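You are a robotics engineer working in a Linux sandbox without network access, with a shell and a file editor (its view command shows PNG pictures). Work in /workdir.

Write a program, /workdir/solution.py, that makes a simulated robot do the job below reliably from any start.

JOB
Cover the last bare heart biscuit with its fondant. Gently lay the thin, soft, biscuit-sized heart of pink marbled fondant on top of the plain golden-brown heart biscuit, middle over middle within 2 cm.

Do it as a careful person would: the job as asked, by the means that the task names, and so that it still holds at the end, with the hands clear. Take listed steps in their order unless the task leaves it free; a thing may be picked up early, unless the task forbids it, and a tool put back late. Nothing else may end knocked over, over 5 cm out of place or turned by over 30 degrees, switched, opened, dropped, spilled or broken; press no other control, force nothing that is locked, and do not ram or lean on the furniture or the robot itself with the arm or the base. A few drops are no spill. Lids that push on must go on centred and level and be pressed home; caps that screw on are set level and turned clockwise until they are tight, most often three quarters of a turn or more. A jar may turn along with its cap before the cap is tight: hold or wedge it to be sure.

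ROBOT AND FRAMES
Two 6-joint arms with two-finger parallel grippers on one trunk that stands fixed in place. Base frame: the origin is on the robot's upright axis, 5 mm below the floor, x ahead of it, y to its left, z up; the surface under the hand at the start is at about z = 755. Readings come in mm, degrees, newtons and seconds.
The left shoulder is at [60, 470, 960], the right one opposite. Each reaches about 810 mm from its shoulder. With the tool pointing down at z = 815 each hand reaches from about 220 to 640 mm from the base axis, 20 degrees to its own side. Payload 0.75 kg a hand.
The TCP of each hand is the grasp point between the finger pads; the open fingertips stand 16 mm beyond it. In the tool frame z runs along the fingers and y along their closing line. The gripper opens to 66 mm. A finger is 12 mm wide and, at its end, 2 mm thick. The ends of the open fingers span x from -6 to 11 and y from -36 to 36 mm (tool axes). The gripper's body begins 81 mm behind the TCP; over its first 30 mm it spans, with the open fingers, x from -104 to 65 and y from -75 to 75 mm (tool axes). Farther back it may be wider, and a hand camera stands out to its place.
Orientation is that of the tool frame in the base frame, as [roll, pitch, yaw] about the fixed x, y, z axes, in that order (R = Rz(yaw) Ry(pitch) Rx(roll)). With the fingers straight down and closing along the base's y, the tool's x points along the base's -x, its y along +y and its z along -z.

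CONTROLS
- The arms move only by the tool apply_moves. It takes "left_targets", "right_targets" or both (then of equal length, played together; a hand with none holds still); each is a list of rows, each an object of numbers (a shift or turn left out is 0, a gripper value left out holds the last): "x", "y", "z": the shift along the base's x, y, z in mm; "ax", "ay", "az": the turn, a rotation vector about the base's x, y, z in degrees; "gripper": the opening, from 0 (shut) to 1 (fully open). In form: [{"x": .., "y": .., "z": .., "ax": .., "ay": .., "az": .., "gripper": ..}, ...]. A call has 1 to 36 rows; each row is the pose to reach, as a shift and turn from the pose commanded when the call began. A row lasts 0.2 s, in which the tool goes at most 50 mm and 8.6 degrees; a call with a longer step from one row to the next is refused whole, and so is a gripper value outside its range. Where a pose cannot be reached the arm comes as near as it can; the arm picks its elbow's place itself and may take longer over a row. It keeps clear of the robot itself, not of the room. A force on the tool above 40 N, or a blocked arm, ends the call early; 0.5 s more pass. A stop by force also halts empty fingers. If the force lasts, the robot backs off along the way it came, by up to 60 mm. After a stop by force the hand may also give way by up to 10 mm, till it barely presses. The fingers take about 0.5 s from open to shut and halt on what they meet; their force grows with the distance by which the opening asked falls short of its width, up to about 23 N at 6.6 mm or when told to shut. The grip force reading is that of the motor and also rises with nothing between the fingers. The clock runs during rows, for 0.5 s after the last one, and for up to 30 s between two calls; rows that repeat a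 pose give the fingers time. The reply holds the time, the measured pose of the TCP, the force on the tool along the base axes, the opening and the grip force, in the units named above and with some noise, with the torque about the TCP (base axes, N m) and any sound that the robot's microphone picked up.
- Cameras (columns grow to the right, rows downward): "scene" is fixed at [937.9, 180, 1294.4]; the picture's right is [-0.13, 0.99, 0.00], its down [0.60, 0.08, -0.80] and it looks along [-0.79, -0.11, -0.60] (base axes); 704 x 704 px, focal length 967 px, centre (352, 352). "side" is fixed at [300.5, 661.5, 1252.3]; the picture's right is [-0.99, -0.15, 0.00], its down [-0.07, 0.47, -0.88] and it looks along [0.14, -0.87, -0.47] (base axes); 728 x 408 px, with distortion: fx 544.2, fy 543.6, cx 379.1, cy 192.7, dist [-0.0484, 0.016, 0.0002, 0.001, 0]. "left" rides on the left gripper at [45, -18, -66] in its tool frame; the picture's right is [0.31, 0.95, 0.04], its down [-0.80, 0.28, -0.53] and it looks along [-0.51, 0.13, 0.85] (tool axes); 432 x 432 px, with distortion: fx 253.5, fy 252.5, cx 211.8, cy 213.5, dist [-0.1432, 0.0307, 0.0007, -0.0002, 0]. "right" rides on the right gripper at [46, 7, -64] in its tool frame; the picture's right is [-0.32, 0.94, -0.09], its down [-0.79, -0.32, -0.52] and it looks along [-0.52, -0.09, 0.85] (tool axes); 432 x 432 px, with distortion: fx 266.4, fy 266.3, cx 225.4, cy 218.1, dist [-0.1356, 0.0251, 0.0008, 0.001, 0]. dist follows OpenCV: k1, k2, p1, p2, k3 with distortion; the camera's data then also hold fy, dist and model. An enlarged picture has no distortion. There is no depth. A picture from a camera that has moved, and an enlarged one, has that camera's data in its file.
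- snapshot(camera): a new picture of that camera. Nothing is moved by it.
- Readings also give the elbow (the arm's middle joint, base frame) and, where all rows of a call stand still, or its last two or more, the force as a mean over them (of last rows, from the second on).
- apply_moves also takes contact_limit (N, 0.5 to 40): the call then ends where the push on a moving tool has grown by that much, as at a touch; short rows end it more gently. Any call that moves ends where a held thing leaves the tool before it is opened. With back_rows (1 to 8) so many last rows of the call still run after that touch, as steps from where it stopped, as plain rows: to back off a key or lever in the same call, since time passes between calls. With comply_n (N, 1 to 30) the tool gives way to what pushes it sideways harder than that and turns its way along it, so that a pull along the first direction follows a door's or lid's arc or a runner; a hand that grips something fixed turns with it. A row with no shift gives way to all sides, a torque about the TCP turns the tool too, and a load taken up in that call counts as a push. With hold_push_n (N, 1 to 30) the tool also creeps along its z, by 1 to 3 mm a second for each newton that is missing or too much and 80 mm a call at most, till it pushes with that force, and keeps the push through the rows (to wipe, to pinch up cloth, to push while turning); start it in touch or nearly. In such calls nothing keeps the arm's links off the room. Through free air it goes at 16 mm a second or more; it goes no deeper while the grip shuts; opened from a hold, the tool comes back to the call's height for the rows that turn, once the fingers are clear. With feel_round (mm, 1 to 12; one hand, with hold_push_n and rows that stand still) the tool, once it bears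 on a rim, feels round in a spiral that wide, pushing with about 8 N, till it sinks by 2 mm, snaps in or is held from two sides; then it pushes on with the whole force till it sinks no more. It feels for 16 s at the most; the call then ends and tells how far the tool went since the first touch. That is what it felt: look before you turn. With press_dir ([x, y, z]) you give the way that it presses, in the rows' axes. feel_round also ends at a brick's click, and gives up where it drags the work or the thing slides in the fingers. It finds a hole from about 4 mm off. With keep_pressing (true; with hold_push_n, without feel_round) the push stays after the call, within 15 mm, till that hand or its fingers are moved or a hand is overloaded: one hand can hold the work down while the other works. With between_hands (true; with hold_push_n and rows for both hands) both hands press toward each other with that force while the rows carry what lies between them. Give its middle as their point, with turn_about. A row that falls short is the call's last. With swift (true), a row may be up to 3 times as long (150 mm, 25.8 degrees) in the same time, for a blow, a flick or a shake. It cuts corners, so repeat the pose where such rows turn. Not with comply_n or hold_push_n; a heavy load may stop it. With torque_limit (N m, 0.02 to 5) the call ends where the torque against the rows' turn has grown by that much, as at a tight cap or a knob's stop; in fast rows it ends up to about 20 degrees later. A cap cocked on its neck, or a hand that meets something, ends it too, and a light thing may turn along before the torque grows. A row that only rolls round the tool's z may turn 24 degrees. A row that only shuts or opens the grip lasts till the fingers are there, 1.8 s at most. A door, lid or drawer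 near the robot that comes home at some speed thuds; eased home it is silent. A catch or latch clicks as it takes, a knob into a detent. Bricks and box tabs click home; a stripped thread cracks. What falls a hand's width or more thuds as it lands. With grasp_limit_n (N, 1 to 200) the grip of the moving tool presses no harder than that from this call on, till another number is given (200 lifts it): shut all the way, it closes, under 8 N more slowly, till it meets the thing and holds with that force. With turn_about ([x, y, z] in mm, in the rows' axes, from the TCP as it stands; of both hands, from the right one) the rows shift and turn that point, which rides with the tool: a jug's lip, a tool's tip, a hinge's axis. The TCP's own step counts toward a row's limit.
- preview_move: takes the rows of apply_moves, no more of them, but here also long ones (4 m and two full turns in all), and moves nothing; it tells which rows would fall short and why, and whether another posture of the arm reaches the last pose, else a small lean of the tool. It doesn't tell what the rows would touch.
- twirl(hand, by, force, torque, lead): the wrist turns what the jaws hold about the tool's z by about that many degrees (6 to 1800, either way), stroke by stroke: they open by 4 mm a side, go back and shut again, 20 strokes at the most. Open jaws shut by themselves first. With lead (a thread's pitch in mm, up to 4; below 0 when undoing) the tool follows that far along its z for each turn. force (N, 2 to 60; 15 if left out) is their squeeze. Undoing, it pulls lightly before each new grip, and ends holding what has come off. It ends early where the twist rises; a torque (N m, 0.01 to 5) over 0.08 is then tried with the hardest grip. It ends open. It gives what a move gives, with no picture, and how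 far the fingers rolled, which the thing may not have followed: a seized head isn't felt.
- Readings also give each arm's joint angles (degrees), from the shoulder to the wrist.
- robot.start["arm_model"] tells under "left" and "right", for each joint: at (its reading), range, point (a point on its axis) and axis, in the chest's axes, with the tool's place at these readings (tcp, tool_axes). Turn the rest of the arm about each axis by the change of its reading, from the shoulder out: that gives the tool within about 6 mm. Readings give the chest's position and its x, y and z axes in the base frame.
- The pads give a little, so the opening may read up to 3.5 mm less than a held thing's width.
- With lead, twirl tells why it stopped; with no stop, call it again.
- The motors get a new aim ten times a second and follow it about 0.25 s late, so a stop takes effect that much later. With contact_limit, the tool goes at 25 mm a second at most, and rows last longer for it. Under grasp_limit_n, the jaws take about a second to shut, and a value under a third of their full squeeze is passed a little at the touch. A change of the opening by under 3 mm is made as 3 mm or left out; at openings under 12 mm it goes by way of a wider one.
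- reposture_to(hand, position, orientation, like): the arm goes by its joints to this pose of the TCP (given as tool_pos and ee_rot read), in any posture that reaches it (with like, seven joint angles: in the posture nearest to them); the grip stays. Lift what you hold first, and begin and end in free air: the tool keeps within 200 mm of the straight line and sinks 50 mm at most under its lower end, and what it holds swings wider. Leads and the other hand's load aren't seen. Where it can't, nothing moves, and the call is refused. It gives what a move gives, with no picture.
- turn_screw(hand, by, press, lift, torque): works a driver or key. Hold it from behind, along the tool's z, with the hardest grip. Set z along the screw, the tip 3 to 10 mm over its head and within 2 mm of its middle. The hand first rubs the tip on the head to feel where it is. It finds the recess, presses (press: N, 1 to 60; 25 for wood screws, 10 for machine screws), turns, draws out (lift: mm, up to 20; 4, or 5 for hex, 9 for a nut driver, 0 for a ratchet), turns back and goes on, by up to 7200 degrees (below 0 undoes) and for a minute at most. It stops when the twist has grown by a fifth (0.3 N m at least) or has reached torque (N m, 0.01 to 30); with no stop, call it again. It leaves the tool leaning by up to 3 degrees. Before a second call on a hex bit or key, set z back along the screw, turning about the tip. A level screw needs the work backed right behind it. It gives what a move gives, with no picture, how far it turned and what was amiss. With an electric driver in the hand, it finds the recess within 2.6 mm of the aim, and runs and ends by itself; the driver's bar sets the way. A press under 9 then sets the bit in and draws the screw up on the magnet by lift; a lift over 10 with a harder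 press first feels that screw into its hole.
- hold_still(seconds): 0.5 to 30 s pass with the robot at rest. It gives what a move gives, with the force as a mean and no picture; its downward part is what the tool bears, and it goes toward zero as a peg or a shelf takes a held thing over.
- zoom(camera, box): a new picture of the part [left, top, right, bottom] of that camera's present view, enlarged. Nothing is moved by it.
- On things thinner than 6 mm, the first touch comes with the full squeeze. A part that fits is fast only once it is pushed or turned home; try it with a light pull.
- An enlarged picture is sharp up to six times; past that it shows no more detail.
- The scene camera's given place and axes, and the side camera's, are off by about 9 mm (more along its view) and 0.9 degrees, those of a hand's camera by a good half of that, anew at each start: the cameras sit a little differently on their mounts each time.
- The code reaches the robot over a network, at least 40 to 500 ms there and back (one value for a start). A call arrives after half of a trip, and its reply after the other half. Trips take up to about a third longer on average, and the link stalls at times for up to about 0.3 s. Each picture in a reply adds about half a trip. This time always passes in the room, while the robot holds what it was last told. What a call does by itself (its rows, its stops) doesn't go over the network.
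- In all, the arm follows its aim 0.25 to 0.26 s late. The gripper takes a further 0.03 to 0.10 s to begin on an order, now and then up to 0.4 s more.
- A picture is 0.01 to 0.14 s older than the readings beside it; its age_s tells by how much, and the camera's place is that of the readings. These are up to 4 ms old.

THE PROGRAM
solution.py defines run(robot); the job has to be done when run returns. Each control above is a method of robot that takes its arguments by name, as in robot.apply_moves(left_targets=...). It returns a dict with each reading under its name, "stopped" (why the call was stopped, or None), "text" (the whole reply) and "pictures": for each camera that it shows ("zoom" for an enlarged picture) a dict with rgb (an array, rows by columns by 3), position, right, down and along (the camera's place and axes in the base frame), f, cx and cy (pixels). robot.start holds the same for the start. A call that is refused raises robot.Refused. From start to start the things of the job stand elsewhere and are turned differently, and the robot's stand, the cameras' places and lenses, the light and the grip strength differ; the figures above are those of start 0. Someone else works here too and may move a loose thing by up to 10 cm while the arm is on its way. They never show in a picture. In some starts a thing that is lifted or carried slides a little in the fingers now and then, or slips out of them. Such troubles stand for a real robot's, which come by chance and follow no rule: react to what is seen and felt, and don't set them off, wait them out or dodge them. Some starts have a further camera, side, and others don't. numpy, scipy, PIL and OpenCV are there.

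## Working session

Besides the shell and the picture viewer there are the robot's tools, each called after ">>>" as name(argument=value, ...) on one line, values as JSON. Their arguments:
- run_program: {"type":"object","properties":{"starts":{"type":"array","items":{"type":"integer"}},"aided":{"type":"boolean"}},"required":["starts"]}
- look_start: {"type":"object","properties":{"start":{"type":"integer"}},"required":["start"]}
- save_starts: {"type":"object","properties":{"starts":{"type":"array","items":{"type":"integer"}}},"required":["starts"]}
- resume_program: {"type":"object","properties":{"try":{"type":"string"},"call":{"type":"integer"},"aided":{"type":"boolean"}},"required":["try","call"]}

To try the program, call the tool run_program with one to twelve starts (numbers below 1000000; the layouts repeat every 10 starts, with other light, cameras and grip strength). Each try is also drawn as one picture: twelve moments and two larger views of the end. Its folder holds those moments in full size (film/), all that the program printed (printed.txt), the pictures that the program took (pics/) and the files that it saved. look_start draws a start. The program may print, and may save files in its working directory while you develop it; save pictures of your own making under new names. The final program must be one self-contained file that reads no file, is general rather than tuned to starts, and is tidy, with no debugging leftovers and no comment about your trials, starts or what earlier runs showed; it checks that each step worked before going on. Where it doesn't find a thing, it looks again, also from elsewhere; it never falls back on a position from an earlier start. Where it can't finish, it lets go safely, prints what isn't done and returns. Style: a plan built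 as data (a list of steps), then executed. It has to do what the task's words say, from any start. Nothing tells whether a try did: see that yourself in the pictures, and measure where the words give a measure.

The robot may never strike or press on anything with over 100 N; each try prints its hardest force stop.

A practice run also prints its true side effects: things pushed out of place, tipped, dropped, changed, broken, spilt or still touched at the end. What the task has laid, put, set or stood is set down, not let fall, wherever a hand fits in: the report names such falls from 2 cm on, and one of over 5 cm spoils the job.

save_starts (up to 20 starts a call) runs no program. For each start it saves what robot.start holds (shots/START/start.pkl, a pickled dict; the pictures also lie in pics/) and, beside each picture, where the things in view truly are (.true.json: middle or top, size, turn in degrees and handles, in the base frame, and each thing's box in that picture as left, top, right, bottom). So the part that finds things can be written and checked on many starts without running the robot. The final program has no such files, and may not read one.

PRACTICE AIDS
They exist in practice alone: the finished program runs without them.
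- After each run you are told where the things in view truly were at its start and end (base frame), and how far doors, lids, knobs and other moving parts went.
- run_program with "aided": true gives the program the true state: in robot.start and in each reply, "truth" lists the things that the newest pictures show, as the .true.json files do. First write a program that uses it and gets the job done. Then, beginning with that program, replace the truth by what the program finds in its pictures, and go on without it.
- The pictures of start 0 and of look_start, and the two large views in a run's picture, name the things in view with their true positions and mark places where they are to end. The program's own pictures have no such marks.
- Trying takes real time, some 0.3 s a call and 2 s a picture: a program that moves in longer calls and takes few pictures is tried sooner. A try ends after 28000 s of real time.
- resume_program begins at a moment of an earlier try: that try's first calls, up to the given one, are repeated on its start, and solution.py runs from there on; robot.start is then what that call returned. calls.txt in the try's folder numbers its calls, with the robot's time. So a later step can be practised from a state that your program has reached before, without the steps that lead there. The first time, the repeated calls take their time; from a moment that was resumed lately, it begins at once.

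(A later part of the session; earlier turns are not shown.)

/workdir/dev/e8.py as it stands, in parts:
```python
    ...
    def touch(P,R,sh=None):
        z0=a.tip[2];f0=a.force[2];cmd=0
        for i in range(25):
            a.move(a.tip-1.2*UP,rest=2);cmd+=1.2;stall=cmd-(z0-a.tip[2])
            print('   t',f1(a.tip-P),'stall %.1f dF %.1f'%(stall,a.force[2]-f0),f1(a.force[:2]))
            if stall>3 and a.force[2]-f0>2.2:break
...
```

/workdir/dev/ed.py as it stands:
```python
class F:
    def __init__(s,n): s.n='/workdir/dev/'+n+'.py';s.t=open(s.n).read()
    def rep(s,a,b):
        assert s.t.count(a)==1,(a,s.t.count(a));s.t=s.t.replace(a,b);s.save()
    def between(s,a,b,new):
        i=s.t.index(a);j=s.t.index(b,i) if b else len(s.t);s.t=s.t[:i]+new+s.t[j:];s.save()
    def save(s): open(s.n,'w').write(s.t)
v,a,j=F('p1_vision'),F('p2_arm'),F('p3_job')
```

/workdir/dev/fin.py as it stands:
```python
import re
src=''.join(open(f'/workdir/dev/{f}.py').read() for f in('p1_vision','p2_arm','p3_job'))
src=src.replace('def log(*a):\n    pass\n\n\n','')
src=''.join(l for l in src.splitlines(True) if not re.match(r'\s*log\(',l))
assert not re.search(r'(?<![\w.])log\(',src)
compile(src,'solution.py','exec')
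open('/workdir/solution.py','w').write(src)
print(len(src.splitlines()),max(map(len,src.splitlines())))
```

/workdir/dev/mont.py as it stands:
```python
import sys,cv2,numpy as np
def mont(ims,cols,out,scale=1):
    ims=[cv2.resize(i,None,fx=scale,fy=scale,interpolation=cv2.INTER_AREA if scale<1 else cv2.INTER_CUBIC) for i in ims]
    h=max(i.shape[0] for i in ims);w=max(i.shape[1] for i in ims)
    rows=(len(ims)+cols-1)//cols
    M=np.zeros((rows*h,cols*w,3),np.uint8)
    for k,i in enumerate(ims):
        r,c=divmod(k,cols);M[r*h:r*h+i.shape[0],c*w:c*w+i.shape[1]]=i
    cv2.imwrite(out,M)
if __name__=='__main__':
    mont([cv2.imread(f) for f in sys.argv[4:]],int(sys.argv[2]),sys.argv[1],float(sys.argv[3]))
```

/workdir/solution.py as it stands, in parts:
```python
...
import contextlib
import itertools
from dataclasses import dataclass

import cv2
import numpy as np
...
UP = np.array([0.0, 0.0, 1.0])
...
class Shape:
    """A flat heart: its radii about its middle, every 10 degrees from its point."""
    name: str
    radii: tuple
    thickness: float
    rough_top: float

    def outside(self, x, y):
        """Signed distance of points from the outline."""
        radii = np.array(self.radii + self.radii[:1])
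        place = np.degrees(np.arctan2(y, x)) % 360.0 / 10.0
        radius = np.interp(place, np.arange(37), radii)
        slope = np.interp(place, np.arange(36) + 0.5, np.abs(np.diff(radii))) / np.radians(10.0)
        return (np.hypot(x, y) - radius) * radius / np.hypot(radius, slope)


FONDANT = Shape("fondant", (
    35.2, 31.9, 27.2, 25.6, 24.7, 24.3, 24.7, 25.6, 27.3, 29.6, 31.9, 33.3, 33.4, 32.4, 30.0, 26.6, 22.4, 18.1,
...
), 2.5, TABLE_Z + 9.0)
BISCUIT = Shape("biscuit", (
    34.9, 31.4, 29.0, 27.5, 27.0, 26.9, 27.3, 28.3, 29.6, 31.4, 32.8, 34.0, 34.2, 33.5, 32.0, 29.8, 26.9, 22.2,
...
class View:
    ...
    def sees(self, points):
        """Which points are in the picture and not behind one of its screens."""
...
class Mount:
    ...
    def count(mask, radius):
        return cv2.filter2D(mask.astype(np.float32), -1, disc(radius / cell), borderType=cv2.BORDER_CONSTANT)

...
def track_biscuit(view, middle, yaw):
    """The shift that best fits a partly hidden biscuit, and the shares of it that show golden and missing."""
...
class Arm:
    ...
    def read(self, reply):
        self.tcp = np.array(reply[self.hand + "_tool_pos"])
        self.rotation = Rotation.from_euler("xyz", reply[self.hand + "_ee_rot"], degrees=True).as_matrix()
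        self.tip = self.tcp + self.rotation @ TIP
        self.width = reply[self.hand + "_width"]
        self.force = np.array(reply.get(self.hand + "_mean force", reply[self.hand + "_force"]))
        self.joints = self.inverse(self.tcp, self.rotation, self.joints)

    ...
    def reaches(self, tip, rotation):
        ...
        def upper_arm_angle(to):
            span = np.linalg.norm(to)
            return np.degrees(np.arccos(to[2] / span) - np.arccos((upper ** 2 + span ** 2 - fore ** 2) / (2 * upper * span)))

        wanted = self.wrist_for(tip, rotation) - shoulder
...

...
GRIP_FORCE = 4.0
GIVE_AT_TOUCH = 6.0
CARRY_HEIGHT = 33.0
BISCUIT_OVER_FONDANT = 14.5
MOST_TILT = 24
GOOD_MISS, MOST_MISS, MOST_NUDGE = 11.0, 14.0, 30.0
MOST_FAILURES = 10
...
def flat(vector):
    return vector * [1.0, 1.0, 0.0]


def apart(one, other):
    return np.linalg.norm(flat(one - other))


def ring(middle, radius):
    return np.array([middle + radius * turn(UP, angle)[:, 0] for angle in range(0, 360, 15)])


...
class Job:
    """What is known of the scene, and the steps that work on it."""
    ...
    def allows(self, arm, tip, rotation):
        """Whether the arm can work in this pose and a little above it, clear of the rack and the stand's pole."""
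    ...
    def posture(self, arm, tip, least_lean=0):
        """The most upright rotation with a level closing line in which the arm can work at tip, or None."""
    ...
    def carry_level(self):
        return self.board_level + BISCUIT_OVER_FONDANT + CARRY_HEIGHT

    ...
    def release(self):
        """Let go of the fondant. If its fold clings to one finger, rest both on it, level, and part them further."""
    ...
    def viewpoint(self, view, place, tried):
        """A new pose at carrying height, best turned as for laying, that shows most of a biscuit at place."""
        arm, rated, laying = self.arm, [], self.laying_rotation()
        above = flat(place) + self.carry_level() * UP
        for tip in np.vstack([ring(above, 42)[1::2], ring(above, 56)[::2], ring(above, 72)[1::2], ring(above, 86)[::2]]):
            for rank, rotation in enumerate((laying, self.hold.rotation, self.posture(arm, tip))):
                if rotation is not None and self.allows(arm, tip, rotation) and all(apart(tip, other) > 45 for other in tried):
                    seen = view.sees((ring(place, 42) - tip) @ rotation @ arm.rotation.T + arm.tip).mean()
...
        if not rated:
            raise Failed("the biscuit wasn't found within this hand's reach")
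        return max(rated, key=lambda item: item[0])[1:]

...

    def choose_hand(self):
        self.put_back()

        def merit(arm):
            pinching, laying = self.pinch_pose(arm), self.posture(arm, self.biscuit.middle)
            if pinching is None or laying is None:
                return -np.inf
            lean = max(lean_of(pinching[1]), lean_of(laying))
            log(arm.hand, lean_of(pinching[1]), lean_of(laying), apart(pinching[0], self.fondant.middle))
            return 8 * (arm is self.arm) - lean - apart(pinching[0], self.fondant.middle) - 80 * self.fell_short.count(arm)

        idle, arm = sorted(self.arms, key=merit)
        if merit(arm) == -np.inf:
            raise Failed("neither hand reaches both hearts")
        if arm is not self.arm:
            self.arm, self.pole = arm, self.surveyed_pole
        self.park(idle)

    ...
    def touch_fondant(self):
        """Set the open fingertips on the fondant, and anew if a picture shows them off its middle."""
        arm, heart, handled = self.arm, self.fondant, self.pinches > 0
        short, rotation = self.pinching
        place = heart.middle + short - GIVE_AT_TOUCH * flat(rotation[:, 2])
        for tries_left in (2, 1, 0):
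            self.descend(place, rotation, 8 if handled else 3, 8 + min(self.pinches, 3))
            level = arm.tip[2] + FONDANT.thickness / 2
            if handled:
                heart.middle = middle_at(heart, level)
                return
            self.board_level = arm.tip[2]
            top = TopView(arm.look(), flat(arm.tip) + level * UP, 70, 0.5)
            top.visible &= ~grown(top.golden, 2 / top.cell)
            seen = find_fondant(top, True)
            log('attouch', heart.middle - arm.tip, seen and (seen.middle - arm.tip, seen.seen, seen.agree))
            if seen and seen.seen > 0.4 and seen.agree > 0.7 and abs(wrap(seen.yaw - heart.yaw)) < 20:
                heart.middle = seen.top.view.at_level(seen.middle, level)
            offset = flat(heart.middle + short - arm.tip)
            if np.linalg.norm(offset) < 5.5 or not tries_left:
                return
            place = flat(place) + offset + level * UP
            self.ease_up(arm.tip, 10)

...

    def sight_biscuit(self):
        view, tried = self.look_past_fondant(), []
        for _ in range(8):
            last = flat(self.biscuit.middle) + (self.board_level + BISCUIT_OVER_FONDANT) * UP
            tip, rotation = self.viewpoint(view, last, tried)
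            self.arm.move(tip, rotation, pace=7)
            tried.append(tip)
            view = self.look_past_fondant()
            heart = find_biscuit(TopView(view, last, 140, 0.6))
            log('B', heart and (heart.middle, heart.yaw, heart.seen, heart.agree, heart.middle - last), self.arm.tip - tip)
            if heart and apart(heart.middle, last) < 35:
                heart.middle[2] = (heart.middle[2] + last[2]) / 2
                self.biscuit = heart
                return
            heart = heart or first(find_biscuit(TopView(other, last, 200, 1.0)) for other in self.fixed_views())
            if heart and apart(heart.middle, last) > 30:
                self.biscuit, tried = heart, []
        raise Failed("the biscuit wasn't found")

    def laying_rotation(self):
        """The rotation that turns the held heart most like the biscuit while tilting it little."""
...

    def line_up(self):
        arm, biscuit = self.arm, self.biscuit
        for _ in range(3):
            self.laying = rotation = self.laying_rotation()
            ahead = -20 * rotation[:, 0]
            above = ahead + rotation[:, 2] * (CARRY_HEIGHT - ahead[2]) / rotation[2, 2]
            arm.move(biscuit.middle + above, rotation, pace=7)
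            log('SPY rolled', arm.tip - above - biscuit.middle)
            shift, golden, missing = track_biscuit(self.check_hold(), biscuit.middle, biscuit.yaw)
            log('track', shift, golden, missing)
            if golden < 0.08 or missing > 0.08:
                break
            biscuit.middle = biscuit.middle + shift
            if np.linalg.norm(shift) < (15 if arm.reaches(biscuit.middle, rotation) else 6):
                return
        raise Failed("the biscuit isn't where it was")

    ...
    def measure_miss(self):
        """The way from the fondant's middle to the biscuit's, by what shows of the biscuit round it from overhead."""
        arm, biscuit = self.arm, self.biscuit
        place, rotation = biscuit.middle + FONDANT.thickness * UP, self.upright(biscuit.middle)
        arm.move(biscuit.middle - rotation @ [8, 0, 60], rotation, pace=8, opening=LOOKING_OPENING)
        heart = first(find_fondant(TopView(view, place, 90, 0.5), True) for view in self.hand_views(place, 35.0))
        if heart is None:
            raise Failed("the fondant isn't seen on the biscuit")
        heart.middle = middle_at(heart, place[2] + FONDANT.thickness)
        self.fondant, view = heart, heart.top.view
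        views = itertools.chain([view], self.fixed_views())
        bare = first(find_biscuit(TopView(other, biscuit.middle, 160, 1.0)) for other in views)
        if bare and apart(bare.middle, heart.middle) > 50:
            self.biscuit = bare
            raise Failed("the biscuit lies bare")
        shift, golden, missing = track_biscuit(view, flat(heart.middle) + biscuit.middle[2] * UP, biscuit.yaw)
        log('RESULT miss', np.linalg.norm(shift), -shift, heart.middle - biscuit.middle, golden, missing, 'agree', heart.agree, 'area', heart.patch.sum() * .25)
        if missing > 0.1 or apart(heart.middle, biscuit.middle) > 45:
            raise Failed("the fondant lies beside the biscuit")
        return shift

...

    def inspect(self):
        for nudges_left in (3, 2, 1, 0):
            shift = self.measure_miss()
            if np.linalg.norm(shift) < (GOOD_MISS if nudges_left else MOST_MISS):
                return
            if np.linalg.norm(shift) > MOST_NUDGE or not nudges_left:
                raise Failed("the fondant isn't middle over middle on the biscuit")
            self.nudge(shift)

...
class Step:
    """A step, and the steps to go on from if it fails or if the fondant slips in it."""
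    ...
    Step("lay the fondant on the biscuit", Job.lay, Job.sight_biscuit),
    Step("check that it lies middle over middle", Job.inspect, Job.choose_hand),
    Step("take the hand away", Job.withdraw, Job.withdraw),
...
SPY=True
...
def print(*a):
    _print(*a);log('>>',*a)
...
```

View /workdir/dev/m.png

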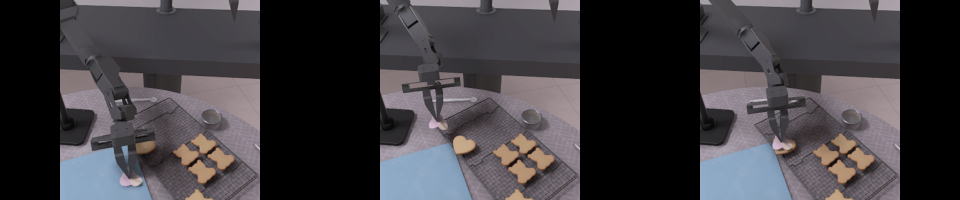

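```bash
cd /workdir/dev && python3 - <<'E'
from ed import *
j.rep("""FONDANT.thickness
        self.release()
""","""FONDANT.thickness
""")
j.rep("""    Step("check that it lies""","""    Step("let go of it", Job.release, Job.inspect),
    Step("check that it lies""")
j.rep("shift, golden, missing = track_biscuit(view, flat","shift, _, missing = track_biscuit(view, flat")
j.rep("biscuit.middle, golden, missing, 'agree'","biscuit.middle, missing, 'agree'")
j.between("        arm, rated, laying = self.arm, [], self.laying_rotation()","        if not rated:",'''        arm, rated, laying = self.arm, [], self.laying_rotation()
        above = flat(place) + self.carry_level() * UP
        tips = np.vstack([ring(above, 42)[1::2], ring(above, 56)[::2], ring(above, 72)[1::2], ring(above, 86)[::2]])
        for tip in (tip for tip in tips if all(apart(tip, other) > 45 for other in tried)):
            for rank, rotation in enumerate((laying, self.hold.rotation, self.posture(arm, tip))):
                if rotation is not None and self.allows(arm, tip, rotation):
                    seen = view.sees((ring(place, 42) - tip) @ rotation @ arm.rotation.T + arm.tip).mean()
                    rated.append((seen - 0.001 * apart(tip, arm.tip) - 0.1 * rank, tip, rotation))
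''')
j.rep("""            return 8 * (arm is self.arm) - lean - apart(pinching[0], self.fondant.middle) - 80 * self.fell_short.count(arm)
""","""            short = apart(pinching[0], self.fondant.middle)
            return 8 * (arm is self.arm) - lean - short - 80 * self.fell_short.count(arm)
""")
v.rep('''    name: str
    radii''','''    radii''');v.rep('Shape("fondant", (','Shape((');v.rep('Shape("biscuit", (','Shape((')
v.rep('''"""Lay the fondant heart on the bare heart biscuit, middle over middle."""''','''"""Lay the fondant heart on the bare heart biscuit, middle over middle.

The fixed cameras find both hearts and the hand's camera places them exactly. The fingertips feel for
the fondant, pinch up a small fold in its middle, carry it low and set it down on the biscuit by touch.
Lengths are in mm and angles in degrees.
"""''')
j.rep('''    def choose_hand(self):
''','''    def choose_hand(self):
        """Take the hand that has to lean least to reach both hearts, and park the other."""
''')
j.rep('''    def sight_biscuit(self):
''','''    def sight_biscuit(self):
        """Carry the fondant to beside the biscuit and place the biscuit by a picture from there."""
''')
j.rep('''    def line_up(self):
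''','''    def line_up(self):
        """Hold the fondant over the biscuit, turned for laying, and make sure that the biscuit is still there."""
''')
j.rep('''    def inspect(self):
''','''    def inspect(self):
        """Measure how the two hearts lie, and put a small miss right."""
''')
j.rep('''RELEASE_OPENINGS, LOOKING_OPENING = (8.0, 18.0, 28.0), 44.0
GRIP_FORCE = 4.0
GIVE_AT_TOUCH = 6.0
CARRY_HEIGHT = 33.0
BISCUIT_OVER_FONDANT = 14.5
MOST_TILT = 24
''','''RELEASE_OPENINGS, LOOKING_OPENING = (8.0, 18.0, 28.0), 44.0
GRIP_FORCE = 4.0
GIVE_AT_TOUCH = 6.0  # leaning fingertips slide on along the tool as they come to bear
CARRY_HEIGHT = 33.0  # of the fingertips over the biscuit's top
BISCUIT_OVER_FONDANT = 14.5  # top of the biscuit on its rack over that of the fondant on its board
MOST_TILT = 24  # of the held fondant
''')
E
python3 fin.py; cd ..; python3 - <<'E'
import ast,re,collections
s=open('solution.py').read();t=ast.parse(s)
words=collections.Counter(re.findall(r'\w+',s))
for n in ast.walk(t):
    if isinstance(n,(ast.FunctionDef,ast.ClassDef)) and words[n.name]<2: print('unused',n.name)
    if isinstance(n,ast.FunctionDef):
        st={x.id for x in ast.walk(n) if isinstance(x,ast.Name) and isinstance(x.ctx,ast.Store)}|{a.arg for a in n.args.args}
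        ld={x.id for x in ast.walk(n) if isinstance(x,ast.Name) and isinstance(x.ctx,ast.Load)}
        if st-ld-{'_','self'}: print(n.name,st-ld)
    if isinstance(n,ast.Name) and n.id.isupper() and words[n.id]<2: print('const',n.id)
at={x.attr for x in ast.walk(t) if isinstance(x,ast.Attribute) and isinstance(x.ctx,ast.Store)}-{x.attr for x in ast.walk(t) if isinstance(x,ast.Attribute) and isinstance(x.ctx,ast.Load)}
print(at,[i+1 for i,l in enumerate(s.splitlines()) if len(l)>120],re.findall(r'open\(|truth|pickle|SPY',s))
E
cp solution.py dev/final_v1.py
```

```text
1066 125
unused run
set() [441] []
```

```bash
cd /workdir/dev && python3 - <<'E'
from ed import *
a.rep("""            return np.degrees(np.arccos(to[2] / span) - np.arccos((upper ** 2 + span ** 2 - fore ** 2) / (2 * upper * span)))
""","""            bend = np.arccos((upper ** 2 + span ** 2 - fore ** 2) / (2 * upper * span))
            return np.degrees(np.arccos(to[2] / span) - bend)
""")
E
python3 fin.py; cp ../solution.py final_v1.py
```

```text
1067 120
```

>>> run_program(starts=[50,51,52,53,54,55,56,57,58,59])

```text
start 50: the program ran to its end; ended at 121 s after 69 calls; force stops 0; side effects: none; picture: runs/037_start50/film.png
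truly, at the start (base frame, mm): fondant heart middle [559.0, 58.0, 764.0]; plain heart biscuit middle [483.0, 79.0, 776.0], turned -9.0 degrees; phone stand middle [426.0, -168.0, 977.0], turned 18.0 degrees; stitching wheel middle [293.0, -69.0, 760.0], turned -85.0 degrees; toothed wheel middle [286.0, 2.0, 759.0], turned to -0.0 degrees (shut 0.0, open 360.0); teddy bear biscuit middle [461.0, 272.0, 776.0], turned 96.0 degrees; phone stand arm middle [413.0, -255.0, 1211.0], turned to 0.0 degrees (shut 0.0, open 170.0); teddy bear biscuit middle [422.0, 223.0, 776.0], turned 96.0 degrees; water pot middle [342.0, 268.0, 772.0], turned 98.0 degrees; teddy bear biscuit middle [510.0, 229.0, 776.0], turned 96.0 degrees; teddy bear biscuit middle [468.0, 182.0, 776.0], turned 96.0 degrees; cooling rack middle [445.0, 163.0, 764.0], turned 49.0 degrees; water brush middle [408.0, 429.0, 760.0], turned 52.0 degrees; lustre dust pot middle [526.0, 408.0, 761.0], turned 152.0 degrees; teddy bear biscuit middle [591.0, 233.0, 776.0], turned 96.0 degrees; phone clamp middle [393.0, -358.0, 1204.0], slid to -0.0 (shut 0.0, open 26.0)
truly, at the end (base frame, mm): fondant heart middle [485.0, 86.0, 781.0]; plain heart biscuit middle [483.0, 80.0, 776.0], turned -9.0 degrees; cooling rack middle [445.0, 163.0, 764.0], turned 49.0 degrees; teddy bear biscuit middle [468.0, 182.0, 776.0], turned 96.0 degrees; teddy bear biscuit middle [510.0, 229.0, 776.0], turned 96.0 degrees; teddy bear biscuit middle [422.0, 223.0, 776.0], turned 96.0 degrees; fondant board middle [633.0, 23.0, 759.0], turned 33.0 degrees; teddy bear biscuit middle [591.0, 233.0, 776.0], turned 96.0 degrees; teddy bear biscuit middle [461.0, 272.0, 776.0], turned 96.0 degrees; phone stand middle [426.0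, -168.0, 977.0], turned 18.0 degrees; toothed wheel middle [286.0, 2.0, 759.0], turned to -0.0 degrees (shut 0.0, open 360.0); phone stand arm middle [413.0, -255.0, 1211.0], turned to 0.0 degrees (shut 0.0, open 170.0); phone clamp middle [393.0, -358.0, 1204.0], slid to -0.0 (shut 0.0, open 26.0); water pot middle [342.0, 268.0, 772.0], turned 98.0 degrees; stitching wheel middle [293.0, -69.0, 760.0], turned -85.0 degrees; teddy bear cutter middle [660.0, -172.0, 763.0], turned 61.0 degrees
truly, parts that move: toothed wheel turns from 0 (shut) to 360 (open) degrees: -0 at the start, -0 to -0 on the way, -0 at the end; phone stand arm turns from 0 (shut) to 170 (open) degrees: 0 at the start, 0 to 0 on the way, 0 at the end; phone clamp slides from 0 (shut) to 26 (open) mm: -0 at the start, -0 to -0 on the way, -0 at the end
Done: the fondant lies on the biscuit.

start 51: the program ran to its end; ended at 106 s after 78 calls; force stops 0; side effects: none; picture: runs/037_start51/film.png
truly, at the start (base frame, mm): fondant heart middle [574.0, 1.0, 749.0]; plain heart biscuit middle [503.0, 31.0, 761.0], turned -91.0 degrees; teddy bear biscuit middle [473.0, 215.0, 761.0], turned 96.0 degrees; teddy bear biscuit middle [435.0, 165.0, 761.0], turned 96.0 degrees; phone stand middle [452.0, -207.0, 971.0], turned 45.0 degrees; teddy bear biscuit middle [523.0, 172.0, 761.0], turned 96.0 degrees; teddy bear biscuit middle [481.0, 124.0, 761.0], turned 96.0 degrees; water brush middle [390.0, 309.0, 745.0], turned 74.0 degrees; cooling rack middle [459.0, 106.0, 749.0], turned 50.0 degrees; stitching wheel middle [301.0, -122.0, 745.0], turned -98.0 degrees; water pot middle [314.0, 172.0, 756.0], turned 141.0 degrees; toothed wheel middle [310.0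, -51.0, 744.0], turned to -0.0 degrees (shut 0.0, open 360.0); teddy bear biscuit middle [604.0, 177.0, 761.0], turned 96.0 degrees; lustre dust pot middle [582.0, 346.0, 745.0], turned 117.0 degrees; phone stand arm middle [479.0, -294.0, 1215.0], turned to 0.0 degrees (shut 0.0, open 170.0); dusting brush middle [636.0, 365.0, 745.0], turned 106.0 degrees
truly, at the end (base frame, mm): fondant heart middle [506.0, 38.0, 766.0]; plain heart biscuit middle [504.0, 31.0, 761.0], turned -91.0 degrees; teddy bear biscuit middle [481.0, 124.0, 761.0], turned 96.0 degrees; cooling rack middle [459.0, 106.0, 749.0], turned 50.0 degrees; teddy bear biscuit middle [523.0, 172.0, 761.0], turned 96.0 degrees; teddy bear biscuit middle [435.0, 165.0, 761.0], turned 96.0 degrees; teddy bear biscuit middle [604.0, 177.0, 761.0], turned 96.0 degrees; fondant board middle [648.0, -33.0, 743.0], turned 34.0 degrees; teddy bear biscuit middle [473.0, 215.0, 761.0], turned 96.0 degrees; phone stand middle [452.0, -207.0, 971.0], turned 45.0 degrees; toothed wheel middle [310.0, -51.0, 744.0], turned to -0.0 degrees (shut 0.0, open 360.0); water pot middle [314.0, 172.0, 756.0], turned 141.0 degrees; stitching wheel middle [301.0, -122.0, 745.0], turned -98.0 degrees; phone stand arm middle [479.0, -294.0, 1215.0], turned to 0.0 degrees (shut 0.0, open 170.0); water brush middle [390.0, 309.0, 745.0], turned 74.0 degrees; lustre dust pot middle [582.0, 346.0, 745.0], turned 117.0 degrees
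truly, parts that move: toothed wheel turns from 0 (shut) to 360 (open) degrees: -0 at the start, -0 to -0 on the way, -0 at the end; phone stand arm turns from 0 (shut) to 170 (open) degrees: 0 at the start, 0 to 0 on the way, 0 at the end
Done: the fondant lies on the biscuit.

start 52: the program ran to its end; ended at 118 s after 70 calls; force stops 0; side effects: none; picture: runs/037_start52/film.png
truly, at the start (base frame, mm): fondant heart middle [575.0, -98.0, 761.0]; plain heart biscuit middle [440.0, -65.0, 773.0], turned 49.0 degrees; phone stand middle [414.0, -280.0, 979.0], turned 3.0 degrees; phone stand arm middle [377.0, -361.0, 1219.0], turned to 0.0 degrees (shut 0.0, open 170.0); stitching wheel middle [279.0, -145.0, 757.0], turned -89.0 degrees; toothed wheel middle [279.0, -73.0, 756.0], turned to -0.0 degrees (shut 0.0, open 360.0); water pot middle [405.0, 144.0, 769.0], turned 75.0 degrees; teddy bear biscuit middle [466.0, 87.0, 773.0], turned 86.0 degrees; cooling rack middle [479.0, 25.0, 761.0], turned 40.0 degrees; teddy bear biscuit middle [505.0, 40.0, 773.0], turned 86.0 degrees; teddy bear biscuit middle [512.0, 130.0, 773.0], turned 86.0 degrees; water brush middle [446.0, 222.0, 757.0], turned 14.0 degrees; ball tool middle [560.0, -390.0, 757.0], turned 82.0 degrees; teddy bear biscuit middle [554.0, 79.0, 773.0], turned 86.0 degrees; fondant board middle [643.0, -143.0, 756.0], turned 24.0 degrees; fondant smoother middle [477.0, -466.0, 776.0], turned 108.0 degrees
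truly, at the end (base frame, mm): fondant heart middle [438.0, -66.0, 778.0]; plain heart biscuit middle [440.0, -65.0, 773.0], turned 49.0 degrees; cooling rack middle [479.0, 25.0, 761.0], turned 40.0 degrees; teddy bear biscuit middle [505.0, 40.0, 773.0], turned 86.0 degrees; teddy bear biscuit middle [466.0, 87.0, 773.0], turned 86.0 degrees; teddy bear biscuit middle [554.0, 79.0, 773.0], turned 86.0 degrees; toothed wheel middle [279.0, -73.0, 756.0], turned to -0.0 degrees (shut 0.0, open 360.0); phone stand middle [414.0, -280.0, 979.0], turned 3.0 degrees; stitching wheel middle [279.0, -145.0, 757.0], turned -89.0 degrees; teddy bear biscuit middle [512.0, 130.0, 773.0], turned 86.0 degrees; water pot middle [405.0, 144.0, 769.0], turned 75.0 degrees; fondant board middle [643.0, -143.0, 756.0], turned 24.0 degrees; teddy bear biscuit middle [635.0, 70.0, 773.0], turned 86.0 degrees; water brush middle [446.0, 222.0, 757.0], turned 14.0 degrees; ball tool middle [560.0, -390.0, 757.0], turned 82.0 degrees; lustre dust pot middle [626.0, 250.0, 758.0], turned 37.0 degrees
truly, parts that move: phone stand arm turns from 0 (shut) to 170 (open) degrees: 0 at the start, 0 to 0 on the way, 0 at the end; toothed wheel turns from 0 (shut) to 360 (open) degrees: -0 at the start, -0 to -0 on the way, -0 at the end
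Done: the fondant lies on the biscuit.

start 53: the program ran to its end; ended at 170 s after 125 calls; force stops 0; side effects: none; picture: runs/037_start53/film.png
truly, at the start (base frame, mm): fondant heart middle [590.0, 34.0, 758.0]; plain heart biscuit middle [501.0, 38.0, 770.0], turned -72.0 degrees; phone stand middle [448.0, -175.0, 970.0], turned 18.0 degrees; phone stand arm middle [435.0, -261.0, 1204.0], turned to 0.0 degrees (shut 0.0, open 170.0); stitching wheel middle [317.0, -103.0, 754.0], turned -82.0 degrees; toothed wheel middle [308.0, -32.0, 753.0], turned to -0.0 degrees (shut 0.0, open 360.0); water pot middle [356.0, 212.0, 765.0], turned 96.0 degrees; teddy bear biscuit middle [453.0, 199.0, 770.0], turned 96.0 degrees; cooling rack middle [476.0, 139.0, 758.0], turned 49.0 degrees; phone clamp middle [415.0, -365.0, 1197.0], slid to -0.0 (shut 0.0, open 26.0); teddy bear biscuit middle [499.0, 158.0, 770.0], turned 96.0 degrees; teddy bear biscuit middle [491.0, 248.0, 770.0], turned 96.0 degrees; teddy bear biscuit middle [541.0, 205.0, 770.0], turned 96.0 degrees; water brush middle [412.0, 351.0, 754.0], turned 52.0 degrees; teddy bear biscuit middle [622.0, 209.0, 770.0], turned 96.0 degrees; fondant smoother middle [557.0, -322.0, 773.0], turned 100.0 degrees
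truly, at the end (base frame, mm): fondant heart middle [507.0, 30.0, 776.0]; plain heart biscuit middle [500.0, 38.0, 770.0], turned -72.0 degrees; cooling rack middle [476.0, 139.0, 758.0], turned 49.0 degrees; teddy bear biscuit middle [499.0, 158.0, 770.0], turned 96.0 degrees; teddy bear biscuit middle [453.0, 199.0, 770.0], turned 96.0 degrees; teddy bear biscuit middle [541.0, 205.0, 770.0], turned 96.0 degrees; phone stand middle [448.0, -175.0, 970.0], turned 18.0 degrees; fondant board middle [664.0, 0.0, 752.0], turned 33.0 degrees; toothed wheel middle [308.0, -32.0, 753.0], turned to -0.0 degrees (shut 0.0, open 360.0); teddy bear biscuit middle [491.0, 248.0, 770.0], turned 96.0 degrees; teddy bear biscuit middle [622.0, 209.0, 770.0], turned 96.0 degrees; water pot middle [356.0, 212.0, 765.0], turned 96.0 degrees; stitching wheel middle [317.0, -103.0, 754.0], turned -82.0 degrees; phone stand arm middle [435.0, -261.0, 1204.0], turned to 0.0 degrees (shut 0.0, open 170.0); phone clamp middle [415.0, -365.0, 1197.0], slid to -0.0 (shut 0.0, open 26.0); water brush middle [412.0, 351.0, 754.0], turned 52.0 degrees
truly, parts that move: phone stand arm turns from 0 (shut) to 170 (open) degrees: 0 at the start, 0 to 0 on the way, 0 at the end; toothed wheel turns from 0 (shut) to 360 (open) degrees: -0 at the start, -0 to -0 on the way, -0 at the end; phone clamp slides from 0 (shut) to 26 (open) mm: -0 at the start, -0 to -0 on the way, -0 at the end
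Done: the fondant lies on the biscuit.

start 54: the program ran to its end; ended at 95 s after 74 calls; force stops 0; side effects: none; picture: runs/037_start54/film.png
truly, at the start (base frame, mm): fondant heart middle [581.0, 9.0, 756.0]; plain heart biscuit middle [500.0, 38.0, 769.0], turned 18.0 degrees; phone stand middle [458.0, -186.0, 957.0], turned 20.0 degrees; stitching wheel middle [315.0, -112.0, 753.0], turned -66.0 degrees; teddy bear biscuit middle [444.0, 175.0, 769.0], turned 96.0 degrees; toothed wheel middle [287.0, -47.0, 752.0], turned to -0.0 degrees (shut 0.0, open 360.0); water pot middle [323.0, 214.0, 764.0], turned 94.0 degrees; teddy bear biscuit middle [483.0, 224.0, 769.0], turned 96.0 degrees; cooling rack middle [467.0, 115.0, 757.0], turned 49.0 degrees; teddy bear biscuit middle [490.0, 134.0, 769.0], turned 96.0 degrees; teddy bear biscuit middle [532.0, 181.0, 769.0], turned 96.0 degrees; phone stand arm middle [447.0, -267.0, 1179.0], turned to 0.0 degrees (shut 0.0, open 170.0); water brush middle [466.0, 354.0, 752.0], turned 4.0 degrees; teddy bear biscuit middle [613.0, 185.0, 769.0], turned 96.0 degrees; fondant board middle [655.0, -25.0, 751.0], turned 33.0 degrees; fondant smoother middle [538.0, -357.0, 772.0], turned 101.0 degrees
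truly, at the end (base frame, mm): fondant heart middle [501.0, 35.0, 775.0]; plain heart biscuit middle [500.0, 38.0, 769.0], turned 18.0 degrees; cooling rack middle [467.0, 115.0, 757.0], turned 49.0 degrees; teddy bear biscuit middle [490.0, 134.0, 769.0], turned 96.0 degrees; teddy bear biscuit middle [532.0, 181.0, 769.0], turned 96.0 degrees; teddy bear biscuit middle [444.0, 175.0, 769.0], turned 96.0 degrees; fondant board middle [655.0, -25.0, 751.0], turned 33.0 degrees; teddy bear biscuit middle [613.0, 185.0, 769.0], turned 96.0 degrees; teddy bear biscuit middle [483.0, 224.0, 769.0], turned 96.0 degrees; phone stand middle [458.0, -186.0, 957.0], turned 20.0 degrees; phone stand arm middle [447.0, -267.0, 1179.0], turned to 0.0 degrees (shut 0.0, open 170.0); toothed wheel middle [287.0, -47.0, 752.0], turned to -0.0 degrees (shut 0.0, open 360.0); stitching wheel middle [315.0, -112.0, 753.0], turned -66.0 degrees; water pot middle [323.0, 214.0, 764.0], turned 94.0 degrees; water brush middle [466.0, 354.0, 752.0], turned 4.0 degrees; heart cutter middle [778.0, -144.0, 758.0], turned 102.0 degrees
truly, parts that move: toothed wheel turns from 0 (shut) to 360 (open) degrees: -0 at the start, -0 to -0 on the way, -0 at the end; phone stand arm turns from 0 (shut) to 170 (open) degrees: 0 at the start, 0 to 0 on the way, 0 at the end
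Done: the fondant lies on the biscuit.

start 55: the program ran to its end; ended at 167 s after 113 calls; force stops 0; side effects: none; picture: runs/037_start55/film.png
truly, at the start (base frame, mm): fondant heart middle [599.0, -34.0, 759.0]; plain heart biscuit middle [566.0, 29.0, 772.0], turned 96.0 degrees; phone stand middle [457.0, -215.0, 978.0], turned 30.0 degrees; stitching wheel middle [313.0, -92.0, 755.0], turned -95.0 degrees; toothed wheel middle [320.0, -21.0, 754.0], turned to -0.0 degrees (shut 0.0, open 360.0); water pot middle [400.0, 183.0, 767.0], turned 85.0 degrees; teddy bear biscuit middle [493.0, 153.0, 772.0], turned 85.0 degrees; cooling rack middle [505.0, 90.0, 760.0], turned 39.0 degrees; teddy bear biscuit middle [531.0, 104.0, 772.0], turned 85.0 degrees; teddy bear biscuit middle [540.0, 194.0, 772.0], turned 85.0 degrees; phone stand arm middle [462.0, -304.0, 1219.0], turned to 0.0 degrees (shut 0.0, open 170.0); teddy bear biscuit middle [581.0, 143.0, 772.0], turned 85.0 degrees; fondant smoother middle [492.0, -384.0, 775.0], turned 103.0 degrees; water brush middle [508.0, 329.0, 755.0], turned 25.0 degrees; ball tool middle [571.0, -367.0, 756.0], turned 93.0 degrees; teddy bear biscuit middle [662.0, 132.0, 772.0], turned 85.0 degrees
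truly, at the end (base frame, mm): fondant heart middle [555.0, 33.0, 777.0]; plain heart biscuit middle [565.0, 30.0, 772.0], turned 96.0 degrees; cooling rack middle [505.0, 90.0, 760.0], turned 39.0 degrees; teddy bear biscuit middle [531.0, 104.0, 772.0], turned 85.0 degrees; teddy bear biscuit middle [581.0, 143.0, 772.0], turned 85.0 degrees; teddy bear biscuit middle [493.0, 153.0, 772.0], turned 85.0 degrees; fondant board middle [665.0, -81.0, 754.0], turned 23.0 degrees; teddy bear biscuit middle [662.0, 132.0, 772.0], turned 85.0 degrees; teddy bear biscuit middle [540.0, 194.0, 772.0], turned 85.0 degrees; phone stand middle [457.0, -215.0, 978.0], turned 30.0 degrees; water pot middle [400.0, 183.0, 767.0], turned 85.0 degrees; toothed wheel middle [320.0, -21.0, 754.0], turned to -0.0 degrees (shut 0.0, open 360.0); stitching wheel middle [313.0, -92.0, 755.0], turned -95.0 degrees; water brush middle [508.0, 329.0, 755.0], turned 25.0 degrees; lustre dust pot middle [637.0, 336.0, 756.0], turned 106.0 degrees; rolling pin middle [897.0, -30.0, 763.0], turned -78.0 degrees
truly, parts that move: toothed wheel turns from 0 (shut) to 360 (open) degrees: -0 at the start, -0 to -0 on the way, -0 at the end; phone stand arm turns from 0 (shut) to 170 (open) degrees: 0 at the start, 0 to 0 on the way, 0 at the end
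Done: the fondant lies on the biscuit.

start 56: the program ran to its end; ended at 96 s after 72 calls; force stops 0; side effects: none; picture: runs/037_start56/film.png
truly, at the start (base frame, mm): fondant heart middle [588.0, -14.0, 765.0]; plain heart biscuit middle [448.0, -19.0, 777.0], turned -146.0 degrees; phone stand arm middle [387.0, -279.0, 1203.0], turned to 0.0 degrees (shut 0.0, open 170.0); phone stand middle [437.0, -210.0, 973.0], turned -9.0 degrees; stitching wheel middle [319.0, -81.0, 761.0], turned -79.0 degrees; water pot middle [399.0, 228.0, 773.0], turned 110.0 degrees; teddy bear biscuit middle [469.0, 165.0, 777.0], turned 90.0 degrees; toothed wheel middle [305.0, -12.0, 760.0], turned to -0.0 degrees (shut 0.0, open 360.0); cooling rack middle [486.0, 104.0, 765.0], turned 43.0 degrees; teddy bear biscuit middle [510.0, 120.0, 777.0], turned 90.0 degrees; teddy bear biscuit middle [512.0, 210.0, 777.0], turned 90.0 degrees; teddy bear biscuit middle [557.0, 162.0, 777.0], turned 90.0 degrees; water brush middle [469.0, 317.0, 761.0], turned 11.0 degrees; teddy bear biscuit middle [638.0, 157.0, 777.0], turned 90.0 degrees; fondant smoother middle [526.0, -372.0, 780.0], turned 85.0 degrees; fondant board middle [658.0, -56.0, 760.0], turned 27.0 degrees
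truly, at the end (base frame, mm): fondant heart middle [445.0, -26.0, 783.0]; plain heart biscuit middle [448.0, -19.0, 777.0], turned -146.0 degrees; cooling rack middle [486.0, 104.0, 765.0], turned 43.0 degrees; phone stand middle [437.0, -210.0, 973.0], turned -9.0 degrees; teddy bear biscuit middle [510.0, 120.0, 777.0], turned 90.0 degrees; stitching wheel middle [319.0, -81.0, 761.0], turned -79.0 degrees; toothed wheel middle [305.0, -12.0, 760.0], turned to -0.0 degrees (shut 0.0, open 360.0); teddy bear biscuit middle [469.0, 165.0, 777.0], turned 90.0 degrees; teddy bear biscuit middle [557.0, 162.0, 777.0], turned 90.0 degrees; fondant board middle [658.0, -56.0, 760.0], turned 27.0 degrees; teddy bear biscuit middle [512.0, 210.0, 777.0], turned 90.0 degrees; water pot middle [399.0, 228.0, 773.0], turned 110.0 degrees; teddy bear biscuit middle [638.0, 157.0, 777.0], turned 90.0 degrees; water brush middle [469.0, 317.0, 761.0], turned 11.0 degrees; teddy bear cutter middle [701.0, -260.0, 764.0], turned 130.0 degrees; phone stand arm middle [387.0, -279.0, 1203.0], turned to 0.0 degrees (shut 0.0, open 170.0)
truly, parts that move: phone stand arm turns from 0 (shut) to 170 (open) degrees: 0 at the start, 0 to 0 on the way, 0 at the end; toothed wheel turns from 0 (shut) to 360 (open) degrees: -0 at the start, -0 to -0 on the way, -0 at the end
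Done: the fondant lies on the biscuit.

start 57: the program ran to its end; ended at 107 s after 77 calls; force stops 0; side effects: none; picture: runs/037_start57/film.png
truly, at the start (base frame, mm): fondant heart middle [585.0, -33.0, 753.0]; plain heart biscuit middle [491.0, -16.0, 766.0], turned 53.0 degrees; water pot middle [378.0, 176.0, 761.0], turned 88.0 degrees; phone stand arm middle [388.0, -320.0, 1188.0], turned to 0.0 degrees (shut 0.0, open 170.0); teddy bear biscuit middle [472.0, 150.0, 766.0], turned 88.0 degrees; toothed wheel middle [288.0, -6.0, 748.0], turned to -0.0 degrees (shut 0.0, open 360.0); cooling rack middle [487.0, 87.0, 754.0], turned 41.0 degrees; teddy bear biscuit middle [512.0, 103.0, 766.0], turned 88.0 degrees; phone stand middle [427.0, -245.0, 960.0], turned -1.0 degrees; stitching wheel middle [299.0, -76.0, 749.0], turned -81.0 degrees; teddy bear biscuit middle [517.0, 193.0, 766.0], turned 88.0 degrees; phone clamp middle [336.0, -408.0, 1181.0], slid to -0.0 (shut 0.0, open 25.0); teddy bear biscuit middle [560.0, 143.0, 766.0], turned 88.0 degrees; teddy bear biscuit middle [641.0, 136.0, 766.0], turned 88.0 degrees; water brush middle [519.0, 339.0, 749.0], turned 33.0 degrees; fondant board middle [654.0, -77.0, 748.0], turned 25.0 degrees
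truly, at the end (base frame, mm): fondant heart middle [491.0, -19.0, 770.0]; plain heart biscuit middle [491.0, -15.0, 766.0], turned 53.0 degrees; cooling rack middle [487.0, 88.0, 754.0], turned 41.0 degrees; teddy bear biscuit middle [512.0, 103.0, 766.0], turned 88.0 degrees; teddy bear biscuit middle [472.0, 150.0, 766.0], turned 88.0 degrees; teddy bear biscuit middle [560.0, 143.0, 766.0], turned 88.0 degrees; fondant board middle [654.0, -77.0, 748.0], turned 25.0 degrees; phone stand middle [427.0, -245.0, 960.0], turned -1.0 degrees; stitching wheel middle [299.0, -76.0, 749.0], turned -81.0 degrees; toothed wheel middle [288.0, -6.0, 748.0], turned to -0.0 degrees (shut 0.0, open 360.0); teddy bear biscuit middle [517.0, 193.0, 766.0], turned 88.0 degrees; teddy bear biscuit middle [641.0, 136.0, 766.0], turned 88.0 degrees; water pot middle [378.0, 176.0, 761.0], turned 88.0 degrees; teddy bear cutter middle [675.0, -268.0, 753.0], turned 58.0 degrees; heart cutter middle [765.0, -214.0, 755.0], turned 93.0 degrees; water brush middle [519.0, 339.0, 749.0], turned 33.0 degrees
truly, parts that move: phone stand arm turns from 0 (shut) to 170 (open) degrees: 0 at the start, 0 to 0 on the way, 0 at the end; toothed wheel turns from 0 (shut) to 360 (open) degrees: -0 at the start, -0 to -0 on the way, -0 at the end; phone clamp slides from 0 (shut) to 25 (open) mm: -0 at the start, -0 to -0 on the way, -0 at the end
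Done: the fondant lies on the biscuit.

start 58: the program ran to its end; ended at 97 s after 73 calls; force stops 0; side effects: none; picture: runs/037_start58/film.png
truly, at the start (base frame, mm): fondant heart middle [556.0, 62.0, 754.0]; plain heart biscuit middle [428.0, 24.0, 767.0], turned 164.0 degrees; phone stand middle [401.0, -162.0, 972.0], turned 24.0 degrees; teddy bear biscuit middle [419.0, 228.0, 767.0], turned 95.0 degrees; teddy bear biscuit middle [458.0, 277.0, 767.0], turned 95.0 degrees; teddy bear biscuit middle [465.0, 187.0, 767.0], turned 95.0 degrees; cooling rack middle [442.0, 168.0, 755.0], turned 49.0 degrees; stitching wheel middle [275.0, -43.0, 750.0], turned -92.0 degrees; teddy bear biscuit middle [507.0, 234.0, 767.0], turned 95.0 degrees; water pot middle [316.0, 269.0, 762.0], turned 106.0 degrees; toothed wheel middle [278.0, 29.0, 749.0], turned to -0.0 degrees (shut 0.0, open 360.0); phone stand arm middle [397.0, -251.0, 1212.0], turned to 0.0 degrees (shut 0.0, open 170.0); teddy bear biscuit middle [589.0, 238.0, 767.0], turned 95.0 degrees; water brush middle [402.0, 405.0, 750.0], turned 55.0 degrees; phone clamp middle [387.0, -359.0, 1205.0], slid to -0.0 (shut 0.0, open 27.0); dusting brush middle [614.0, 432.0, 750.0], turned 74.0 degrees
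truly, at the end (base frame, mm): fondant heart middle [415.0, 19.0, 771.0]; plain heart biscuit middle [428.0, 23.0, 767.0], turned 164.0 degrees; phone stand middle [401.0, -162.0, 972.0], turned 24.0 degrees; cooling rack middle [442.0, 168.0, 755.0], turned 49.0 degrees; toothed wheel middle [278.0, 29.0, 749.0], turned to -0.0 degrees (shut 0.0, open 360.0); stitching wheel middle [275.0, -43.0, 750.0], turned -92.0 degrees; teddy bear biscuit middle [465.0, 187.0, 767.0], turned 95.0 degrees; phone stand arm middle [397.0, -251.0, 1212.0], turned to 0.0 degrees (shut 0.0, open 170.0); fondant board middle [630.0, 28.0, 749.0], turned 33.0 degrees; teddy bear biscuit middle [419.0, 228.0, 767.0], turned 95.0 degrees; phone clamp middle [387.0, -359.0, 1205.0], slid to -0.0 (shut 0.0, open 27.0); teddy bear biscuit middle [507.0, 234.0, 767.0], turned 95.0 degrees; teddy bear biscuit middle [458.0, 277.0, 767.0], turned 95.0 degrees; teddy bear biscuit middle [589.0, 238.0, 767.0], turned 95.0 degrees; water pot middle [316.0, 269.0, 762.0], turned 106.0 degrees; ball tool middle [591.0, -253.0, 751.0], turned 95.0 degrees
truly, parts that move: toothed wheel turns from 0 (shut) to 360 (open) degrees: -0 at the start, -0 to -0 on the way, -0 at the end; phone stand arm turns from 0 (shut) to 170 (open) degrees: 0 at the start, 0 to 0 on the way, 0 at the end; phone clamp slides from 0 (shut) to 27 (open) mm: -0 at the start, -0 to -0 on the way, -0 at the end
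Done: the fondant lies on the biscuit.

start 59: the program ran to its end; ended at 105 s after 78 calls; force stops 0; side effects: none; picture: runs/037_start59/film.png
truly, at the start (base frame, mm): fondant heart middle [560.0, -25.0, 757.0]; plain heart biscuit middle [441.0, 10.0, 769.0], turned -179.0 degrees; phone stand middle [390.0, -259.0, 955.0], turned 28.0 degrees; teddy bear biscuit middle [430.0, 145.0, 769.0], turned 93.0 degrees; teddy bear biscuit middle [474.0, 102.0, 769.0], turned 93.0 degrees; cooling rack middle [450.0, 85.0, 757.0], turned 47.0 degrees; stitching wheel middle [292.0, -116.0, 753.0], turned -62.0 degrees; water pot middle [349.0, 179.0, 764.0], turned 128.0 degrees; teddy bear biscuit middle [470.0, 193.0, 769.0], turned 93.0 degrees; teddy bear biscuit middle [518.0, 148.0, 769.0], turned 93.0 degrees; toothed wheel middle [259.0, -52.0, 752.0], turned to -0.0 degrees (shut 0.0, open 360.0); teddy bear biscuit middle [599.0, 149.0, 769.0], turned 93.0 degrees; water brush middle [430.0, 317.0, 753.0], turned 16.0 degrees; fondant smoother middle [496.0, -391.0, 772.0], turned 88.0 degrees; fondant board middle [633.0, -62.0, 751.0], turned 31.0 degrees; dusting brush middle [630.0, 359.0, 753.0], turned 64.0 degrees
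truly, at the end (base frame, mm): fondant heart middle [442.0, 10.0, 774.0]; plain heart biscuit middle [440.0, 9.0, 769.0], turned -179.0 degrees; cooling rack middle [451.0, 85.0, 757.0], turned 47.0 degrees; teddy bear biscuit middle [474.0, 102.0, 769.0], turned 93.0 degrees; teddy bear biscuit middle [430.0, 145.0, 769.0], turned 93.0 degrees; teddy bear biscuit middle [518.0, 148.0, 769.0], turned 93.0 degrees; teddy bear biscuit middle [470.0, 193.0, 769.0], turned 93.0 degrees; water pot middle [349.0, 179.0, 764.0], turned 128.0 degrees; toothed wheel middle [259.0, -52.0, 752.0], turned to -0.0 degrees (shut 0.0, open 360.0); stitching wheel middle [292.0, -116.0, 753.0], turned -62.0 degrees; teddy bear biscuit middle [599.0, 149.0, 769.0], turned 93.0 degrees; fondant board middle [633.0, -62.0, 751.0], turned 31.0 degrees; phone stand middle [390.0, -259.0, 955.0], turned 28.0 degrees; water brush middle [430.0, 317.0, 753.0], turned 16.0 degrees; teddy bear cutter middle [684.0, -229.0, 756.0], turned 84.0 degrees; heart cutter middle [756.0, -209.0, 758.0], turned 67.0 degrees
truly, parts that move: toothed wheel turns from 0 (shut) to 360 (open) degrees: -0 at the start, -0 to -0 on the way, -0 at the end
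Done: the fondant lies on the biscuit.
```

```bash
cd /workdir && cmp solution.py dev/final_v1.py && echo same && ls && ls -d */ && (ls runs 2>/dev/null | tail -15); cat dev/v.py
```

```text
same
__pycache__
dev
pics
runs
shots
solution.py
start0
__pycache__/
dev/
pics/
runs/
shots/
start0/
033_start48
033_start49
034_start41
035_start41
036_start41
037_start50
037_start51
037_start52
037_start53
037_start54
037_start55
037_start56
037_start57
037_start58
037_start59
import sys;sys.path.insert(0,'/workdir/dev')
from mont import *
import glob,os
# v.py runglob picglob size cols [slice]
ds=sorted(glob.glob('/workdir/runs/'+sys.argv[1]));size=int(sys.argv[3]);cols=int(sys.argv[4])
ims=[]
for d in ds:
  fs=sorted(f for g in sys.argv[2].split(',') for f in glob.glob(d+'/'+(g if '/' in g else 'pics/*'+g+'*')+'.png') if '/000_' not in f)
  if len(sys.argv)>5: fs=eval('fs['+sys.argv[5]+']') if ':' in sys.argv[5] else [fs[int(i)] for i in sys.argv[5].split(',') if -len(fs)<=int(i)<len(fs)]
  for f in fs:
    i=cv2.imread(f);k=size/max(i.shape);i=cv2.resize(i,None,fx=k,fy=k,interpolation=cv2.INTER_AREA)
    i=(255*(i/255.)**float(os.environ.get('GA',0.8))).astype(np.uint8)
    cv2.putText(i,os.path.basename(d).replace('start','')+' '+os.path.basename(f)[:-4],(4,14),0,.45,(0,255,255),1);ims.append(i)
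mont(ims,cols,'/workdir/dev/m.png');print(len(ims))
```

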